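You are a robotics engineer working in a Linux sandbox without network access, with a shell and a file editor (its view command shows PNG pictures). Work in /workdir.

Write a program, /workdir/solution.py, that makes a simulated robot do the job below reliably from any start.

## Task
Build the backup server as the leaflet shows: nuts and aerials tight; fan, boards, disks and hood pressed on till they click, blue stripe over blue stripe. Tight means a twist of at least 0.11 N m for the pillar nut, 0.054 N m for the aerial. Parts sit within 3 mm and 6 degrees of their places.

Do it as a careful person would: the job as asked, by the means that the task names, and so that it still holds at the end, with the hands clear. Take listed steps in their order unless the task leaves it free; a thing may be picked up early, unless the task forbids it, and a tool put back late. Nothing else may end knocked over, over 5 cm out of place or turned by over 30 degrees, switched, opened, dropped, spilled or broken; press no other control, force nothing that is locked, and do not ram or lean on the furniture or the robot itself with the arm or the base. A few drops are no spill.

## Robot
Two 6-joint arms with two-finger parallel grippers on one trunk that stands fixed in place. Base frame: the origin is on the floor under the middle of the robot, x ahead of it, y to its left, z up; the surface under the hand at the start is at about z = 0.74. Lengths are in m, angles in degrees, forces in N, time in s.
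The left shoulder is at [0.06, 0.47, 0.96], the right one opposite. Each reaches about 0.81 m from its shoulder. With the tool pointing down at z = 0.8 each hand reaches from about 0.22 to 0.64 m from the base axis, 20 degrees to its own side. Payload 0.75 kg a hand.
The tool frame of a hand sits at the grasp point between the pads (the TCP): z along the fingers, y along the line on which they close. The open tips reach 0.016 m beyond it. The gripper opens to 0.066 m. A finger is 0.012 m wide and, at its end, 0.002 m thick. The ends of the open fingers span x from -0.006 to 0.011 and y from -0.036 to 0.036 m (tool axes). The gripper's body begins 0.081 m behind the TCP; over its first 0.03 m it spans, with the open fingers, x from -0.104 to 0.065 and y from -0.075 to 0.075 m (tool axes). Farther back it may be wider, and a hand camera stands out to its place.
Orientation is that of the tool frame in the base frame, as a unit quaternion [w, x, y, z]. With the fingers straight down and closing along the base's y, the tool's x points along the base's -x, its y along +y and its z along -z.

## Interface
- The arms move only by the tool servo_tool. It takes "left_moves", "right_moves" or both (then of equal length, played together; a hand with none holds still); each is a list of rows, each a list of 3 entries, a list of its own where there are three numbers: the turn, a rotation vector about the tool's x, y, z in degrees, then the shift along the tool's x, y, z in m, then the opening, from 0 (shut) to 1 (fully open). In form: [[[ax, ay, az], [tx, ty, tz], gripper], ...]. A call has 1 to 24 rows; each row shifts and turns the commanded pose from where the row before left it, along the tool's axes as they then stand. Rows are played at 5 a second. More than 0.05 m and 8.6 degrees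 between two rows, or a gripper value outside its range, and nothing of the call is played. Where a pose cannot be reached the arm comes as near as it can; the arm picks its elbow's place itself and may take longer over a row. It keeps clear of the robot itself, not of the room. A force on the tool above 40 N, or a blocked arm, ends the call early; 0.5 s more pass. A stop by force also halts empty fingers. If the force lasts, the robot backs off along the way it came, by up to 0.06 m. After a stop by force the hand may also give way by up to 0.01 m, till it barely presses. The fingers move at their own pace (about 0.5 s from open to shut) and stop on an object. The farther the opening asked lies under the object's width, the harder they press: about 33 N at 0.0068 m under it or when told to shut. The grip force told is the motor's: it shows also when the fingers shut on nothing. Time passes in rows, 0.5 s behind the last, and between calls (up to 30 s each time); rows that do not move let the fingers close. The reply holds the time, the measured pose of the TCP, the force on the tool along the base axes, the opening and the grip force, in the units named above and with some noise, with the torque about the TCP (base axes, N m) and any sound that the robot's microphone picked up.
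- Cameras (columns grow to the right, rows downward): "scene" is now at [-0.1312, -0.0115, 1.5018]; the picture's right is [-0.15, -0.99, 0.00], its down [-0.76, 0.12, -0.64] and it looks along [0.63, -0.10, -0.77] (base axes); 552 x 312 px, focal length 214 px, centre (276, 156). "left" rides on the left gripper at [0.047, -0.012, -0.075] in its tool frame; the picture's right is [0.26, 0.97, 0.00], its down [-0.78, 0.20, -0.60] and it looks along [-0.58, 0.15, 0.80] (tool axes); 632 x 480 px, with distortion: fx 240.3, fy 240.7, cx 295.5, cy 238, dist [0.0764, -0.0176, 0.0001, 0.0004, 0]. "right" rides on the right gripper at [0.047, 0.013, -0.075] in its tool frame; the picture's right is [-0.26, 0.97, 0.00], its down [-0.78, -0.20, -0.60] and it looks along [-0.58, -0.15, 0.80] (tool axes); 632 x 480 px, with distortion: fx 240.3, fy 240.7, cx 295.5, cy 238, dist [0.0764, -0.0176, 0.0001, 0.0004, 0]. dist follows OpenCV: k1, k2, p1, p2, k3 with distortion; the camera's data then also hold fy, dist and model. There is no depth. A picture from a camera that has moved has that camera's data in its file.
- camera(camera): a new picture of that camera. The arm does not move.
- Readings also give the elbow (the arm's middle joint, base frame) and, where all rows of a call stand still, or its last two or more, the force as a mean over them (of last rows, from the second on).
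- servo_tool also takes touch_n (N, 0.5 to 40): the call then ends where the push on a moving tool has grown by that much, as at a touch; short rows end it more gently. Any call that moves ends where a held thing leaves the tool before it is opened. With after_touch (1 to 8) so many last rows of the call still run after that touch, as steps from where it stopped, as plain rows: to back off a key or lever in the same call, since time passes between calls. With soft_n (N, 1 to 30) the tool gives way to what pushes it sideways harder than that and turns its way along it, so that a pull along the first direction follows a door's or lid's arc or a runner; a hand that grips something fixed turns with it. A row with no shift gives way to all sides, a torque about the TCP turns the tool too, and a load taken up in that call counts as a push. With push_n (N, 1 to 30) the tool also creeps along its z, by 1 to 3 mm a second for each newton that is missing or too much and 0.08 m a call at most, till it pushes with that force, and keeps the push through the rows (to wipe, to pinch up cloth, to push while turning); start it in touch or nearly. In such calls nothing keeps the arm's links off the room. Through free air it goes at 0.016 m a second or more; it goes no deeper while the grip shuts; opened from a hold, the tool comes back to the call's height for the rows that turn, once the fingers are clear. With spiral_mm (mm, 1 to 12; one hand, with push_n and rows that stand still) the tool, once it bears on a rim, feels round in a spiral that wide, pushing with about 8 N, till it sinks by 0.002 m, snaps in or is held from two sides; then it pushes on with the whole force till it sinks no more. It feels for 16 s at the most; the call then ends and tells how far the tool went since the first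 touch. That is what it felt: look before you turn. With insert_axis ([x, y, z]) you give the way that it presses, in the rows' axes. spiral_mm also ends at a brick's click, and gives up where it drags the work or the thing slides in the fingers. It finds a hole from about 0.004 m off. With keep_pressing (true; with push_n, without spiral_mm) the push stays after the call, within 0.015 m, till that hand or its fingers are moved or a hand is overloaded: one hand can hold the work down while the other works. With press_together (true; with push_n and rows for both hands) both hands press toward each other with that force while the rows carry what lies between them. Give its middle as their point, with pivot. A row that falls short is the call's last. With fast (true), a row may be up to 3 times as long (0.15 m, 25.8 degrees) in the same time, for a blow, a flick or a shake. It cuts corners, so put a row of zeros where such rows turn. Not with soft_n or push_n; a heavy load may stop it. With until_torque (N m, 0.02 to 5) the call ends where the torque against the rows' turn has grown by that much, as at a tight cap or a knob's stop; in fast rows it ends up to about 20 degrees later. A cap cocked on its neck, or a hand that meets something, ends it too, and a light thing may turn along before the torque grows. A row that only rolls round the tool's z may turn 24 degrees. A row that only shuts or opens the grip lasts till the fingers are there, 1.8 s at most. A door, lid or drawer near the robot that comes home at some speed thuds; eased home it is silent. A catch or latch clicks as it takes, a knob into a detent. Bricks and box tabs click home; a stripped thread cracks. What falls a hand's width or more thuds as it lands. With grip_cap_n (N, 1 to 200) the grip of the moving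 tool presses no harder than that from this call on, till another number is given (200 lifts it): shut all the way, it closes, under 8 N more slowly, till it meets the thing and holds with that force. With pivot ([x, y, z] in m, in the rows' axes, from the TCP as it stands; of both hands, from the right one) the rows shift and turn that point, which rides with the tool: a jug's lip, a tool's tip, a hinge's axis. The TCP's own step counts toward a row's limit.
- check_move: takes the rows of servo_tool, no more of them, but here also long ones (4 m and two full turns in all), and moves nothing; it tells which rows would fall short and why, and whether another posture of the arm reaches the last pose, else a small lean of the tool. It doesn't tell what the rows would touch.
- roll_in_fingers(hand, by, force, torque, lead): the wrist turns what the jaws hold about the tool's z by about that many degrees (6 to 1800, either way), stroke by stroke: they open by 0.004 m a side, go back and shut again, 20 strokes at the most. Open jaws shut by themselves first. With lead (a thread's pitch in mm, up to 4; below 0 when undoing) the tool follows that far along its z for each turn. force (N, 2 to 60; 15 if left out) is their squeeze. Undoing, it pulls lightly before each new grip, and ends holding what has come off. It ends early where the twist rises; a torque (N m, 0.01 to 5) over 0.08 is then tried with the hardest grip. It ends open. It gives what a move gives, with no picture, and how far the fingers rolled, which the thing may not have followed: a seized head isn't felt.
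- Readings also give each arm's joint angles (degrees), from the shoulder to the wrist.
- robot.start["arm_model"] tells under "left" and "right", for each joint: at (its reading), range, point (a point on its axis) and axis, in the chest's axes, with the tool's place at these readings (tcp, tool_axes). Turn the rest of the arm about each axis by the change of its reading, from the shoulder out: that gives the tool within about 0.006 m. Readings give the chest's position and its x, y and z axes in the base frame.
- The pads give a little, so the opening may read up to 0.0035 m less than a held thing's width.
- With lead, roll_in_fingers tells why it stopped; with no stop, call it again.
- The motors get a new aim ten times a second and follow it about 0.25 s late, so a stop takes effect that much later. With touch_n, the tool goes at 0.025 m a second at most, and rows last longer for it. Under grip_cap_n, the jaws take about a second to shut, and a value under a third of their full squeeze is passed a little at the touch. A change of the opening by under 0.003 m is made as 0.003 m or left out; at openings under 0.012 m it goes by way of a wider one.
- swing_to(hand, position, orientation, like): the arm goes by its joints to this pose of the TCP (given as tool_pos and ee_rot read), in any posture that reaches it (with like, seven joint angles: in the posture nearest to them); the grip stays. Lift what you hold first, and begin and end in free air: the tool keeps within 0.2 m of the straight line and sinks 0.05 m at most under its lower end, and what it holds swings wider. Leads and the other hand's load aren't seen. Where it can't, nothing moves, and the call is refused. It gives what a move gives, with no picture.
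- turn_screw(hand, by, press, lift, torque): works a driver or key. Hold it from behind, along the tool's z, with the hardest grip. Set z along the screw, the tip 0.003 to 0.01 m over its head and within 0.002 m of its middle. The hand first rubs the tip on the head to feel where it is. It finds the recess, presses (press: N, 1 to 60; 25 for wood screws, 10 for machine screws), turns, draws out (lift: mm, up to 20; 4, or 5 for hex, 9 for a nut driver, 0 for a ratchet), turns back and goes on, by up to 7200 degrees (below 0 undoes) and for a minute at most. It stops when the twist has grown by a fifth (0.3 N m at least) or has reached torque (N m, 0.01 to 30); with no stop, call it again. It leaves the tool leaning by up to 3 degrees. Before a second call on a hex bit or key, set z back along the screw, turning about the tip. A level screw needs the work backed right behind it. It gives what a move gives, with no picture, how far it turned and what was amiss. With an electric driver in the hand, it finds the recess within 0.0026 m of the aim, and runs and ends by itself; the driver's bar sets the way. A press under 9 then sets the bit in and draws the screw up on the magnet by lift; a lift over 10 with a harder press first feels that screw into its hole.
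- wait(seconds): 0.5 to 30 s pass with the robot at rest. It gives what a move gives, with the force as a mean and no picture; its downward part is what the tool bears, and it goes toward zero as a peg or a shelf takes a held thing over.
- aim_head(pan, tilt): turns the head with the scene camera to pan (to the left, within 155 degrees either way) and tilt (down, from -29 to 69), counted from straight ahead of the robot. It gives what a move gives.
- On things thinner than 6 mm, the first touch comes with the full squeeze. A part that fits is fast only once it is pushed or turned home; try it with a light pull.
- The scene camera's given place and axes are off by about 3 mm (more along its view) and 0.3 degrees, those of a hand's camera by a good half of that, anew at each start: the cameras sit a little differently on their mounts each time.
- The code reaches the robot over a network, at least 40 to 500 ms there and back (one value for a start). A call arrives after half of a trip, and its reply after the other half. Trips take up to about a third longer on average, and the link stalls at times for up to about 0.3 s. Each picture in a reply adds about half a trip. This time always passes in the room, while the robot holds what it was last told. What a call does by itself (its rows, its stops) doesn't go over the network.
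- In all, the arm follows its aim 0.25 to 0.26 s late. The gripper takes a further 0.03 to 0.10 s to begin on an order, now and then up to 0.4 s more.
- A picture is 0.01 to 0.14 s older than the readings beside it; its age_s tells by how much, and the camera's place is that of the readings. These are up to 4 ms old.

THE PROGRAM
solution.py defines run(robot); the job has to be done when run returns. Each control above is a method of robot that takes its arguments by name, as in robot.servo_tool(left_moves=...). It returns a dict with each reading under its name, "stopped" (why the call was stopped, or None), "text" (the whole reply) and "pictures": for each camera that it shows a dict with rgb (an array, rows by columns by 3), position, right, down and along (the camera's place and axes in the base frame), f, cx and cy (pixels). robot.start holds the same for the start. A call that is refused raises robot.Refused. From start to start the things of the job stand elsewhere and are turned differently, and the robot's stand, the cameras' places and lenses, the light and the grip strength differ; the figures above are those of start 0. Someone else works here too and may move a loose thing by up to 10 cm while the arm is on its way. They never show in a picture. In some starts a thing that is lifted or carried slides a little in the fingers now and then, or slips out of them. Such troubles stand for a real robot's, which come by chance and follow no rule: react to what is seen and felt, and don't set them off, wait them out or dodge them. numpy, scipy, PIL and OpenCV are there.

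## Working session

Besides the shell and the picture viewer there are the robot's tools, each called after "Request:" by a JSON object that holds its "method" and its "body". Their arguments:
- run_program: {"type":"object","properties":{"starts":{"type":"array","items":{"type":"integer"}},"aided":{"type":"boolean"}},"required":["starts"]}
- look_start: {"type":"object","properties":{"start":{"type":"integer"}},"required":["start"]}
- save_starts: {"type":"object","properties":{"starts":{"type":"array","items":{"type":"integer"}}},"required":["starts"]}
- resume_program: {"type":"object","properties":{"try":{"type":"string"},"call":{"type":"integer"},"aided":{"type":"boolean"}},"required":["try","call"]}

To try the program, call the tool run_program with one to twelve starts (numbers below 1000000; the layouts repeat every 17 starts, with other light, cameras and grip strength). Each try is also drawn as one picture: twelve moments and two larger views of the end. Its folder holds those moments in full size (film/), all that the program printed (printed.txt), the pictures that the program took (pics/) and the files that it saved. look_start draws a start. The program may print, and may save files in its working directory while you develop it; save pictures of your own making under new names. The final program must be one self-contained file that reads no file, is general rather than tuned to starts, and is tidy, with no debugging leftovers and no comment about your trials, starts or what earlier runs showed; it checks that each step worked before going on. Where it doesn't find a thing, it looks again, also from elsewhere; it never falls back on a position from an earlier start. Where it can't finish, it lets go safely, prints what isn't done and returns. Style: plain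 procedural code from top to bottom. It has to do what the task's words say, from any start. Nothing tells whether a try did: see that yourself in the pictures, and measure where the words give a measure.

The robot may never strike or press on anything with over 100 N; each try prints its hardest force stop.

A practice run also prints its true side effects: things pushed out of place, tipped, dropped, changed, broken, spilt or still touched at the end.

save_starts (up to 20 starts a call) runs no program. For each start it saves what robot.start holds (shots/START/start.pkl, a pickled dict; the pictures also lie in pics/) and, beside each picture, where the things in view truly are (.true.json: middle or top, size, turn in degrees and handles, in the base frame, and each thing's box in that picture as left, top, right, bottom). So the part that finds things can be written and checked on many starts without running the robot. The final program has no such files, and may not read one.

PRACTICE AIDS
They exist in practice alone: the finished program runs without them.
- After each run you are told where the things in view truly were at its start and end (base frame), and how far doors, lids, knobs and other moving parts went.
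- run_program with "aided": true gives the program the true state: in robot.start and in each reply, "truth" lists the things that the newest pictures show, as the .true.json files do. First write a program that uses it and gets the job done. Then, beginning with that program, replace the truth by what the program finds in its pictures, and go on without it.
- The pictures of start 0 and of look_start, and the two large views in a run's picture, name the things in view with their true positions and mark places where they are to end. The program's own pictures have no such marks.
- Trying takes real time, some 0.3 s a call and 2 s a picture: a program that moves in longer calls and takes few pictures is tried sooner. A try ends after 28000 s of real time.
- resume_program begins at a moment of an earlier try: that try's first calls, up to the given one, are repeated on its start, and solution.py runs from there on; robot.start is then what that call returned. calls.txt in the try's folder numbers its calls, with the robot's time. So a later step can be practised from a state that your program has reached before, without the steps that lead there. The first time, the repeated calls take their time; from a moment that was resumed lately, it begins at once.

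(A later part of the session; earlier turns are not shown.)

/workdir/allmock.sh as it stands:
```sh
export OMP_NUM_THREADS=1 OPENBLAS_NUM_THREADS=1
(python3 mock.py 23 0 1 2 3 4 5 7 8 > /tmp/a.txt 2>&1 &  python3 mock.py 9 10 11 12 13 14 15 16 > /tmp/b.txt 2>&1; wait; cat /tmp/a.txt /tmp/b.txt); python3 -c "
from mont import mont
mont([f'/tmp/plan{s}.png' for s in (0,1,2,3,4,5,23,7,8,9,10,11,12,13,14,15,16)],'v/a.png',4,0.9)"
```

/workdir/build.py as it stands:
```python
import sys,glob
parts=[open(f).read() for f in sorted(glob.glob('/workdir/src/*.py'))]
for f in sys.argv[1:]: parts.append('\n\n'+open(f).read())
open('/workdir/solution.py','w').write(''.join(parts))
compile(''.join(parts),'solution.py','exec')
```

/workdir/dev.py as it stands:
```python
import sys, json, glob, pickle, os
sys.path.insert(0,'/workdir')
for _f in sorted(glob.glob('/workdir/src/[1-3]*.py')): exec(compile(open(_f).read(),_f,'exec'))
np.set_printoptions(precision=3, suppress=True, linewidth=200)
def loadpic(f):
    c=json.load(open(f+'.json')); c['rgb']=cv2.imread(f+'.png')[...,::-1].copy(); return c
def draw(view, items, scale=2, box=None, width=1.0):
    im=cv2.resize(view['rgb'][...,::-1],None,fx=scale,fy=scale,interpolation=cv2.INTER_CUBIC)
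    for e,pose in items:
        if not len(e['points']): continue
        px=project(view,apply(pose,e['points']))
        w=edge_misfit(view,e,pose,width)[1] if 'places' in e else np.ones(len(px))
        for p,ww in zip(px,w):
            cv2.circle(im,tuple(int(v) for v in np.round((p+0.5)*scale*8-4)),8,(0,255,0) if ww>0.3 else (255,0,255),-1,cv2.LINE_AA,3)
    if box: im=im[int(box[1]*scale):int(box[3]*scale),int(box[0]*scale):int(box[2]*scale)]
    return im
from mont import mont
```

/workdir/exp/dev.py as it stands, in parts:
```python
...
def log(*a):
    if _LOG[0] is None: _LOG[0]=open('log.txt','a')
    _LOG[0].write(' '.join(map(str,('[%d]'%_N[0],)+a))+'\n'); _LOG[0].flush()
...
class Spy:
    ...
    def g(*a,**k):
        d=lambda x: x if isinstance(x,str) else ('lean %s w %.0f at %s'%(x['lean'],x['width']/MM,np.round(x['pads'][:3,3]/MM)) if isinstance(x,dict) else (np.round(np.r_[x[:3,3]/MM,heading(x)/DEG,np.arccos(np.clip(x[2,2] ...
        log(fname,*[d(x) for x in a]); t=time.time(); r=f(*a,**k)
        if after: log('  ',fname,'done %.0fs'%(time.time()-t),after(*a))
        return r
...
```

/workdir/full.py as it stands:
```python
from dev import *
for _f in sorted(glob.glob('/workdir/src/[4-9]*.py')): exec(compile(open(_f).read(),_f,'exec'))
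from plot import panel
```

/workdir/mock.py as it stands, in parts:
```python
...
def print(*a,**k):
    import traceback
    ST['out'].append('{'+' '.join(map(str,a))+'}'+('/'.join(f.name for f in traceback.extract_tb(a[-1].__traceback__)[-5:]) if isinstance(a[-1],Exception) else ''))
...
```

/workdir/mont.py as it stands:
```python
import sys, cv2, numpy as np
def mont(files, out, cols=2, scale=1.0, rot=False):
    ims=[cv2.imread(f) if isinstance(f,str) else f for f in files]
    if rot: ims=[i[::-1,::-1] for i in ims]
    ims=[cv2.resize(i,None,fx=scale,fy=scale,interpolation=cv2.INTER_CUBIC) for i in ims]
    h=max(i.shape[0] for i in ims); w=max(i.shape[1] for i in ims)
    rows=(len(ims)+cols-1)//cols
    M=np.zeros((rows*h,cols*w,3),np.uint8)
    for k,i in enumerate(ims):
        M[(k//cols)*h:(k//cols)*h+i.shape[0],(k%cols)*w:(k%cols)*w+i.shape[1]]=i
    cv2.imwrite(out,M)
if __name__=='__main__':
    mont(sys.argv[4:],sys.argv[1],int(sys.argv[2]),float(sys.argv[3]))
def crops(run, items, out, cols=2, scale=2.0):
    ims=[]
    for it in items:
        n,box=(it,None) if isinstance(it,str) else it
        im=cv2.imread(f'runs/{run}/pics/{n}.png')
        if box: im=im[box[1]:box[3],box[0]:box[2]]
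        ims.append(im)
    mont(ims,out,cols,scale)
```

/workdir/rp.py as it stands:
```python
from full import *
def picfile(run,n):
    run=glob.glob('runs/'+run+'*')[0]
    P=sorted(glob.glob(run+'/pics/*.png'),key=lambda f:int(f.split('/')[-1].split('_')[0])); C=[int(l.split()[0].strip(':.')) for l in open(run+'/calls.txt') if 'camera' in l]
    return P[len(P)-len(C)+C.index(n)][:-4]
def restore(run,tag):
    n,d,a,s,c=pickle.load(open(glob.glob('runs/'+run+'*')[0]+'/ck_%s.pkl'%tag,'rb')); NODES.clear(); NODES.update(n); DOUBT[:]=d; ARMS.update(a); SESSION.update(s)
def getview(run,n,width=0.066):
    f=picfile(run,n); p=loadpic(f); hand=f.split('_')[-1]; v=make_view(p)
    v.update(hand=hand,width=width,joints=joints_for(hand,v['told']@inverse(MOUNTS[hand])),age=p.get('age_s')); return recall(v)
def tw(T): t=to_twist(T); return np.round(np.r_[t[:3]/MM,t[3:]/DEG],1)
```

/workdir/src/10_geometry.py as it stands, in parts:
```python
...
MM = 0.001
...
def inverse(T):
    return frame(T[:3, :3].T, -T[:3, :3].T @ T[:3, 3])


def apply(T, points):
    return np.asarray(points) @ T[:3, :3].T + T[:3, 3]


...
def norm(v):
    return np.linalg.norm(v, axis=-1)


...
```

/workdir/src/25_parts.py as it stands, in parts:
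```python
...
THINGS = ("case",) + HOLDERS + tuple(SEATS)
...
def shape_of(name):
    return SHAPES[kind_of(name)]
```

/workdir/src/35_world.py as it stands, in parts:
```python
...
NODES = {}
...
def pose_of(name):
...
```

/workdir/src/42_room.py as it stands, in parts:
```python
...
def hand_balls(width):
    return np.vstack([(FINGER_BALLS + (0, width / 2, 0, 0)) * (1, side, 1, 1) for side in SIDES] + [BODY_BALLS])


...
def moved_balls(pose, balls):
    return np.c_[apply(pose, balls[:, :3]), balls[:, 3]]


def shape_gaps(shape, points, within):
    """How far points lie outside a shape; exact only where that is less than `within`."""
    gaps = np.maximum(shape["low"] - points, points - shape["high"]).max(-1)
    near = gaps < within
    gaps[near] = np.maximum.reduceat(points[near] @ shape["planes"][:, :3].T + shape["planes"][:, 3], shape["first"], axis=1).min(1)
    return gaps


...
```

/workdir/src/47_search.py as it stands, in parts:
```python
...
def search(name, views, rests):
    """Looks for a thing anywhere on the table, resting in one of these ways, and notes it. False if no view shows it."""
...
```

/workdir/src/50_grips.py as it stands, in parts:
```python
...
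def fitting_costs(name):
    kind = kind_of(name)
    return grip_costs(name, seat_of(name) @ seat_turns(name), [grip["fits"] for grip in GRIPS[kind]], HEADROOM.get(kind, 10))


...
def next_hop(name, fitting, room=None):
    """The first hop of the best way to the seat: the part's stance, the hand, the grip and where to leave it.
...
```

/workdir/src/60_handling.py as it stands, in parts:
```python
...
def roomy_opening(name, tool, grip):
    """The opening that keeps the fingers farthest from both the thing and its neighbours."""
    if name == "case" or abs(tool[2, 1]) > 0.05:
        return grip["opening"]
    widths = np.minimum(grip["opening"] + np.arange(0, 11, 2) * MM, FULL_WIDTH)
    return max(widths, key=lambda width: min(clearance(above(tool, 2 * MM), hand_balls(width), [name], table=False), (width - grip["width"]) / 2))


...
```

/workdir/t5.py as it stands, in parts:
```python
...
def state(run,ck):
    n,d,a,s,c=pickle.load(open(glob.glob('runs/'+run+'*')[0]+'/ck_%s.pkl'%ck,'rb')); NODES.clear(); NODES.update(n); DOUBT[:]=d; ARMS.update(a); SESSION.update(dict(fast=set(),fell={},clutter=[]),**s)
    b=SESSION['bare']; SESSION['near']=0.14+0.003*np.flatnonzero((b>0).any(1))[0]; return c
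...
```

```bash
cd /workdir; sed -n 60,126p src/42_room.py; cat > t20.py <<'E'
__name__='x'; exec(open('t5.py').read())
np.set_printoptions(precision=1,suppress=True,linewidth=200)
for run in ('072_start190','072_start195','071_start178'):
    state(run,'done_heat_sink'); name='nut 1'
    stance,hand,grip,target=next_hop(name,fitting_costs(name))
    tool=stance@grip['pose']; print(run,hand,grip['lean'],grip['opening'],'tcp',tool[:3,3]/MM,'x',tool[:3,0]*100,'y',tool[:3,1]*100,'z',tool[:3,2]*100, 'roomy',roomy_opening(name,tool,grip))
    for t in THINGS:
        if t in NODES and t!=name:
            b=moved_balls(inverse(pose_of(t))@tool,hand_balls(grip['opening'])); g=shape_gaps(shape_of(t),b[:,:3],1)-b[:,3]
            if g.min()<0.025:
                top=apply(pose_of(t),shape_of(t)['high']*Z)
                print('   ',t,'gap %.1f'%(g.min()/MM),'ball',hand_balls(grip['opening'])[g.argmin()]/MM,'top in tool',apply(inverse(tool),top)/MM,'top',top/MM)
E
python3 t20.py
```

```text
    gaps = np.minimum(np.maximum(x - DECK_FRONT, z - DECK_TOP), 0.8 * (SESSION.get("far", 1) - x) + 0.55 * (z - TABLE_Z))
    gaps = np.minimum(gaps, z - TABLE_Z) if table else gaps
    things = [name for name in THINGS if name in NODES and not any(rides_on(name, one) for one in but)]
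    for shape, pose in [(shape_of(name), pose_of(name)) for name in things] + SESSION["clutter"]:
        gaps = np.minimum(gaps, shape_gaps(shape, apply(inverse(pose), points), enough + balls[:, 3]))
    return np.minimum((gaps - balls[:, 3]).min(-1), enough)


def moving_balls(hand):
    """The hand as it is now, with what it holds."""
    held = held_by(hand)
    return np.vstack([hand_balls(ARMS[hand]["width"])] + ([moved_balls(NODES[held]["pose"], balls_of(held))] if held else []))


def true_poses(hand, readings):
    return np.array([tool_pose(hand, joints + NODES[hand]["offsets"]) for joints in readings]) @ NODES[hand]["pose"]


def raised(hand, joints, height):
    """The posture in which the hand is this much higher, drawn back toward its shoulder as far as its reach demands."""
    pose = tool_pose(hand, joints)
    back = unit((SHOULDERS[hand] - pose[:3, 3]) * (1, 1, 0))
    options = joints_for(hand, frame(p=height * Z + np.outer(np.arange(0, 0.15, 0.005), back)) @ pose)
    options[:, 5] = joints[5] + wrap(options[:, 5] - joints[5])
    return np.clip(options[np.minimum(joint_room(options), 0).argmax()], JOINT_LOW, JOINT_HIGH)


def gap_to_other(hand, poses):
    """For each of these poses of a hand, how far it is from the other hand."""
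    own, far = (np.vstack([hand_balls(ARMS[one]["width"])[:-len(BODY_BALLS):7], BODY_BALLS]) for one in (hand, other(hand)))
    tools = inverse(pose_of(other(hand))) @ poses
    return np.array([(cdist(apply(tool, own[:, :3]), far[:, :3]) - own[:, 3:] - far[:, 3]).min() for tool in tools])


def path_clearance(hand, stops):
    """The least room that a hand and its load have on the way through these joint readings."""
    readings = [joints for a, b in zip(stops, stops[1:]) for joints in np.linspace(a, b, 3 + int(np.abs(b - a).max() / (2.5 * DEG)))]
    poses = true_poses(hand, readings)
    return min(clearance(poses, moving_balls(hand), [hand]).min(), gap_to_other(hand, poses).min() - 0.015)


def travel(hand, goal):
    """Up, across and down to these joint readings, clear of all that is known; a load is carried no higher than needed."""
    start, balls = ARMS[hand]["joints"], moving_balls(hand)
    ends = true_poses(hand, [start, goal])
    lows = [(apply(pose, balls[:, :3])[:, 2] - balls[:, 3]).min() - TABLE_Z for pose in ends]
    legs = [[start, goal]] if norm(ends[0, :3, 3] - ends[1, :3, 3]) < 0.06 and np.abs(goal - start).max() < 0.5 else []
    legs += [[raised(hand, end, height - low) if low < height - 0.01 else end for end, low in zip((start, goal), lows)]
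             for height in ((0.035, 0.06, 0.09) if held_by(hand) else ()) + (0.13, 0.17, 0.21, 0.25, 0)]
    at_ends = min(path_clearance(hand, [end, end]) for end in (start, goal))
    wanted = min(at_ends - 0.2 * abs(at_ends) - 1 * MM, 0.02)
    rooms = np.minimum([path_clearance(hand, [start] + leg + [goal]) for leg in legs], wanted)
    if rooms.max() < min(wanted, 0):
        raise OutOfReach("there is no free way for the " + hand + " hand")
    best = np.argmax((rooms >= min(wanted, 0)) + rooms + 0.2 * np.minimum([path_clearance(hand, leg) for leg in legs], 0.015))
    move(hand, [stop for stop in legs[best] if stop is not start and stop is not goal] + [goal])
    aim_anew(hand, ARMS[hand]["aim"])


def rise(hand, height):
    move(hand, [raised(hand, ARMS[hand]["joints"], height)], 6 * MM)


def park(hand):
    goal = joints_for(hand, frame(DOWN, (0.28, SHOULDERS[hand][1], 1.04)))
    if np.abs(goal - ARMS[hand]["joints"]).max() > 8 * DEG:
        travel(hand, goal)
072_start190 right -82 0.024800000000000003 tcp [ 383.1 -196.6  760.9] x [   2.1 -100.    -0.3] y [-100.    -2.1   -0. ] z [  -0.     0.3 -100. ] roomy 0.024800000000000003
    peg holder gap -0.9 ball [10.5 18.6  7.4  0.3] top in tool [-58.9  51.4  -1.1] top [ 330.5 -138.8  762.2]
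    hood gap 14.0 ball [ 14. -64. -95.  16.] top in tool [ -11.4 -161.6  -82.4] top [ 544.4 -182.1  843.4]
    aerial 1 gap 0.5 ball [  0.   36.4 -51.    7. ] top in tool [ -8.9  44.8 -77.4] top [ 338.1 -188.8  838.4]
    aerial 2 gap 0.1 ball [ 24.   36.4 -51.    7. ] top in tool [ 35.7  39.  -77.5] top [ 344.9 -233.3  838.4]
072_start195 right -82 0.024800000000000003 tcp [ 375.5 -102.5  761.5] x [58.  81.5 -2.2] y [ 79.8 -57.3 -18.8] z [-16.6   9.1 -98.2] roomy 0.024800000000000003
    peg holder gap 0.2 ball [ -3.7 -16.9  11.1   0.2] top in tool [  4.6 -60.1  11. ] top [328.4 -63.4 761.9]
    hood gap 0.4 ball [ 14.  64. -95.  16.] top in tool [  99.4  114.6 -107.6] top [542.4 -97.1 843.4]
    aerial 1 gap 0.1 ball [-22.  -36.4 -51.    7. ] top in tool [-34.2 -40.8 -69.5] top [ 334.7 -113.4  838.2]
    aerial 2 gap 1.7 ball [-55.   0. -95.  16.] top in tool [-67.3 -10.7 -74.6] top [ 340.4 -158.   838.3]
071_start178 right -82 0.024800000000000003 tcp [379.2 -96.4 760.7] x [-57.5 -81.8   0.8] y [-80.3  56.6  18.9] z [-15.9  10.2 -98.2] roomy 0.024800000000000003
    peg holder gap 0.6 ball [ 9.7 16.9 11.1  0.2] top in tool [ 1.9 60.  10.1] top [328.3 -63.  762.1]
    hood gap -0.3 ball [-93. -15. -95.  16.] top in tool [ -92.4 -115.3 -107.1] top [541.9 -97.  843.3]
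    aerial 1 gap 4.1 ball [ 24.   36.4 -51.    7. ] top in tool [ 39.9  41.2 -71. ] top [ 334.5 -113.   838.5]
    aerial 2 gap 2.6 ball [ 54.  13. -84.  13.] top in tool [ 73.1  11.4 -76.5] top [ 340.2 -157.6  838.6]
```

```bash
cd /workdir; python3 - <<'E'
import glob,re,collections
import numpy as np
rows=[]
for f in sorted(glob.glob('runs/06[0-9]*/log.txt')+glob.glob('runs/07*/log.txt')):
    L=open(f).read().split('\n'); cur=None
    for i,l in enumerate(L):
        m=re.match(r'\[(\d+)\] pick (left|right) (.*?) \[.*lean (-?\d+) w (\d+)',l)
        if m: cur=m.groups()
        m=re.search(r"pick done .*F \[(.*?)\] T .*?\[([-0-9., e]+)\]\)\)",l)
        if m and cur:
            F=np.array(m.group(1).split(),float); o=np.array(m.group(2).split(','),float)
            nxt=' '.join(L[i+1:i+14]); lost='left the tool' in nxt
            rows.append((f.split('/')[1],cur,F,o,lost))
print(len(rows))
by=collections.defaultdict(list)
for r in rows: by[re.sub(r' \d','',r[1][2])].append(r)
for k,v in by.items():
    d=np.array([np.linalg.norm(r[3][[0,2]]) for r in v]); z=np.array([r[3][2] for r in v]); print(k,len(v),'z pct',np.percentile(z,[1,50,95,99,100]).round(1),'d>2.5',(d>2.5).sum())
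for r in rows:
    if r[3][2]>2.0 or r[2][2]>13: print(r[0],r[1],r[2],r[3][:3],r[4])
E
```

```text
1408
heat sink 124 z pct [-1.8 -0.3  0.7  1.   1. ] d>2.5 0
nut 327 z pct [-1.2  0.   1.2  4.1  4.8] d>2.5 7
case 119 z pct [-1.6 -0.2  0.7  1.3  2. ] d>2.5 0
processor 100 z pct [-1.6 -0.2  1.4  2.7  2.8] d>2.5 3
fan 115 z pct [-1.3 -0.4  1.1  2.4  2.4] d>2.5 3
wireless card 66 z pct [-1.5 -0.4  0.5  0.7  0.9] d>2.5 0
memory 132 z pct [-1.3 -0.1  0.8  1.3  1.7] d>2.5 1
disk 130 z pct [-1.8 -0.4  0.7  1.1  1.8] d>2.5 0
hood 71 z pct [-1.6 -0.3  0.4  0.7  0.8] d>2.5 0
aerial 220 z pct [-1.9 -0.1  0.6  1.5  2.5] d>2.5 1
peg holder 4 z pct [-0.7  0.   0.9  1.1  1.1] d>2.5 0
060_start136 ('343', 'right', 'nut 2', '-82', '15') [-1.6 -4.6 11.7] [-1.1 -0.1  4.4] False
060_start136 ('913', 'left', 'aerial 2', '0', '14') [ 2.5 -4.1  0.4] [-1.7 -0.   2.5] False
060_start137 ('341', 'right', 'nut 2', '-67', '15') [-1.1 -1.  18.6] [0.9 0.  3.4] False
060_start141 ('31', 'left', 'fan', '0', '46') [ 5.4 -7.7  0. ] [-0.  -0.   2.4] False
061_start138 ('318', 'left', 'nut 2', '-67', '15') [-6.3  7.2 17.1] [-1.2  0.   0.1] False
063_start153 ('160', 'right', 'processor', '0', '38') [ 0.9  1.  10.7] [-0.1  0.   2.1] True
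063_start154 ('145', 'right', 'processor', '0', '38') [ 0.  -0.8  0.2] [0.8 0.  2.7] False
063_start154 ('385', 'right', 'nut 2', '-67', '15') [-1.9 -1.2 19.1] [0.8 0.  4. ] False
064_start153 ('227', 'right', 'processor', '-8', '38') [ 1.6 -0.7 14.5] [1.8 0.  2.8] True
064_start153 ('319', 'right', 'processor', '8', '38') [1.5 3.1 8.3] [ 0.2 -0.   2.1] False
067_start156 ('365', 'right', 'nut 2', '-82', '15') [-1.5 -1.9 22.6] [1.9 0.  4.8] False
067_start167 ('31', 'left', 'fan', '0', '46') [0.4 0.2 0. ] [ 0.8 -0.   2.4] False
068_start177 ('414', 'left', 'nut 2', '0', '15') [ 9.5 -7.4 -1.7] [0.6 0.1 4.1] False
071_start188 ('322', 'right', 'nut 2', '-52', '15') [ 0.  -2.6 15.3] [-0.3  0.   2.8] False
072_start190 ('155', 'right', 'nut 1', '-82', '15') [-1.3 -1.6 19.8] [1.5 0.  4.4] True
072_start197 ('31', 'left', 'fan', '-8', '46') [ 0.5  1.2 -0.6] [-2.2 -0.   2.2] False
```

```bash
cd /workdir; ls /tmp/world*.pkl | wc -l; (bash allmock.sh > /tmp/all.txt 2>&1); cat /tmp/all.txt | cut -c1-330
```

```text
17
23 heat:l0 v fan:l-8 v nut :r-67 v case:r8@45 ->0.36,0.02,-101 proc:l0 heat:l0 nut :r-82 v nut :l-44 v nut :l0 nut :l0 fan:l-8 wire:l0 memo:l0 memo:l0 disk:l0 disk:l8 hood:r8 aeri:r-30 aeri:l0 aeri:r-20 aeri:r0 OK | calls 777 rows 3895 est 1401s cpu 58
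0 heat:l0 v fan:l0 v nut :l-52 v case:l32@13 ->0.34,0.02,169 proc:r0 heat:l0 nut :l0 nut :r-82 v nut :r-52 v nut :r0 fan:l0 cards hood:r0 aeri:r0 aeri:r0 OK | calls 798 rows 4049 est 1448s cpu 52
1 heat:l0 v fan:l0 v case:r32@77 ->0.38,0.06,-112 proc:l-16 heat:l0 nut :r-52 v nut :l0 nut :r-82 v nut :r-44 v nut :l0 fan:l0 cards hood:r16 aeri:r-40 aeri:l0 aeri:r0 OK | calls 794 rows 3993 est 1434s cpu 58
2 heat:l0 v fan:l0 v nut :l-67 v case:l-16@0 ->0.44,0.11,84 proc:l0 heat:l0 nut :l-67 v nut :l0 nut :l0 fan:l0 wire:l16 memo:l0 memo:l0 disk:l0 disk:l8 hood:r-40 aeri:r-20 aeri:l0 aeri:r-50 aeri:l0 OK | calls 781 rows 4127 est 1450s cpu 51
3 heat:l0 v fan:r0 v nut :l-67 v case:l0@-79 ->0.53,0.06,23 case:l-24@45 ->0.35,0.09,93 proc:l-8 heat:l0 nut :l0 nut :r-82 v nut :r-44 v nut :r0 fan:r-8 cards hood:r-24 aeri:r0 aeri:r-30 aeri:l0 OK | calls 823 rows 4287 est 1516s cpu 56
4 heat:l0 v case:l0@45 ->0.42,0.15,81 proc:l0 heat:l0 nut :r-52 v nut :l0 nut :r-44 v nut :l0 fan:l0 cards hood:r-48 aeri:r-20 aeri:l0 aeri:r0 v aeri:l0 OK | calls 779 rows 4233 est 1470s cpu 63
5 fan:l0 v case:r32@45 ->0.58,-0.02,-69 case:r40@13 ->0.57,0.01,-23 case:l-16@-79 ->0.42,0.05,5 proc:r16 heat:l-8 nut :r-67 v nut :r0 nut :r-44 v nut :l0 fan:l0 wire:l0 memo:l0 memo:l0 disk:l-8 disk:l-8 hood:r-32 aeri:r-20 aeri:l0 aeri:r-50 aeri:l0 OK | calls 815 rows 4226 est 1497s cpu 50
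7 heat:l0 v case:l16@-79 ->0.39,0.06,-4 proc:l-8 heat:l0 nut :r-67 v nut :r0 nut :r-82 v nut :r-44 v nut :l0 fan:l0 cards hood:r-40 aeri:r-30 aeri:l0 aeri:r-40 aeri:l0 OK | calls 789 rows 4114 est 1454s cpu 63
8 fan:l0 v case:l0@-79 ->0.44,0.10,28 proc:l0 heat:l0 nut :r-82 v nut :l-52 v nut :l0 nut :l-52 v nut :l0 fan:l0 cards hood:r-40 aeri:l-20 aeri:l0 aeri:l-30 aeri:l0 OK | calls 774 rows 3975 est 1414s cpu 55
9 heat:l0 v nut :l-38 v case:r24@45 ->0.39,0.05,-108 proc:l-8 heat:l0 nut :l0 nut :l-112 v nut :l-52 v nut :l0 fan:l0 cards hood:r16 aeri:r0 v aeri:l0 aeri:r0 OK | calls 788 rows 3994 est 1429s cpu 54
10 fan:l8 v case:l-24@45 ->0.36,-0.00,10 proc:r0 heat:l0 ROOMinf peg :r16 >1.0 nut :r-67 v nut :r0 nut :r-52 v nut :r0 fan:l0 wire:l-8 memo:l0 memo:l0 disk:l0 disk:l-8 hood:r0 aeri:r0 aeri:r-30 aeri:l0 OK | calls 764 rows 4024 est 1416s cpu 76
11 heat:l0 v fan:l0 v case:l32@13 ->0.34,0.04,163 proc:r-8 heat:l0 nut :l-67 v nut :l0 nut :l-44 v nut :l0 fan:l0 cards hood:r8 aeri:r0 aeri:r0 OK | calls 780 rows 3915 est 1407s cpu 52
12 fan:l0 v nut :l-38 v case:l0@45 ->0.45,0.14,45 proc:l0 heat:l0 nut :l-97 v nut :l-44 v nut :l0 nut :l0 fan:l0 cards hood:r-48 aeri:l-20 aeri:l0 aeri:l-30 aeri:l0 OK | calls 769 rows 3824 est 1380s cpu 53
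13 heat:l0 v nut :l-38 v case:l8@13 ->0.45,0.10,26 proc:l0 heat:l0 nut :l0 nut :l-127 v nut :l-44 v nut :l0 fan:l0 cards hood:r-40 aeri:l-20 aeri:l0 aeri:r0 v aeri:l0 OK | calls 786 rows 4025 est 1434s cpu 54
14 fan:l0 v nut :r-52 v case:r16@45 ->0.38,0.03,-100 proc:r16 heat:l0 nut :l-67 v nut :l0 nut :l0 fan:l0 wire:l0 memo:l0 memo:l0 disk:l0 disk:l8 hood:r8 aeri:r-40 aeri:l0 aeri:r0 OK | calls 742 rows 3694 est 1332s cpu 48
15 heat:l0 v nut :l-44 v case:l16@-79 ->0.37,0.06,1 proc:r8 heat:l0 nut :r-52 v nut :r0 nut :l0 fan:l0 cards hood:r-24 aeri:r-20 aeri:l0 aeri:r-40 aeri:l0 OK | calls 765 rows 3956 est 1403s cpu 50
16 heat:l0 v case:l0@13 ->0.44,0.06,18 proc:l0 heat:l0 nut :l-97 v nut :l-44 v nut :l0 nut :l-67 v nut :l0 fan:l0 wire:l-8 memo:l0 memo:l0 disk:l0 disk:l-8 hood:r-32 aeri:l-20 aeri:l0 aeri:l-30 aeri:l0 OK | calls 758 rows 3894 est 1385s cpu 58
```

```bash
cd /workdir; python3 build.py exp/dev.py exp/fitlog.py; cat > ok.py <<'E'
import sys,glob,re
for r in sorted(glob.glob('runs/'+sys.argv[1]+'*')):
    t=open(r+'/log.txt').read(); b=re.findall(r'BUILT (.*?) (True|False) .*?true \[(.*?)\] yaw (\S+) tilt (\d+)',t)
    Z={'processor':760,'heat sink':775,'nut':783,'fan':790,'wireless card':768,'memory':767,'disk':787,'hood':802,'aerial':882}
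    bad=[(n,p,tl) for n,o,p,y,tl in b if o!='True' or abs(float(p.split(',')[2])*1000-Z[re.sub(r' \d','',n)])>1.1 or int(tl)>2]
    print(r,len(b),bad)
E
python3 ok.py 072
```

```text
runs/072_start190 13 []
runs/072_start191 13 []
runs/072_start192 13 []
runs/072_start193 13 []
runs/072_start194 13 []
runs/072_start195 13 []
runs/072_start196 13 []
runs/072_start197 13 []
runs/072_start198 13 []
runs/072_start199 13 []
runs/072_start200 13 []
runs/072_start201 13 []
```

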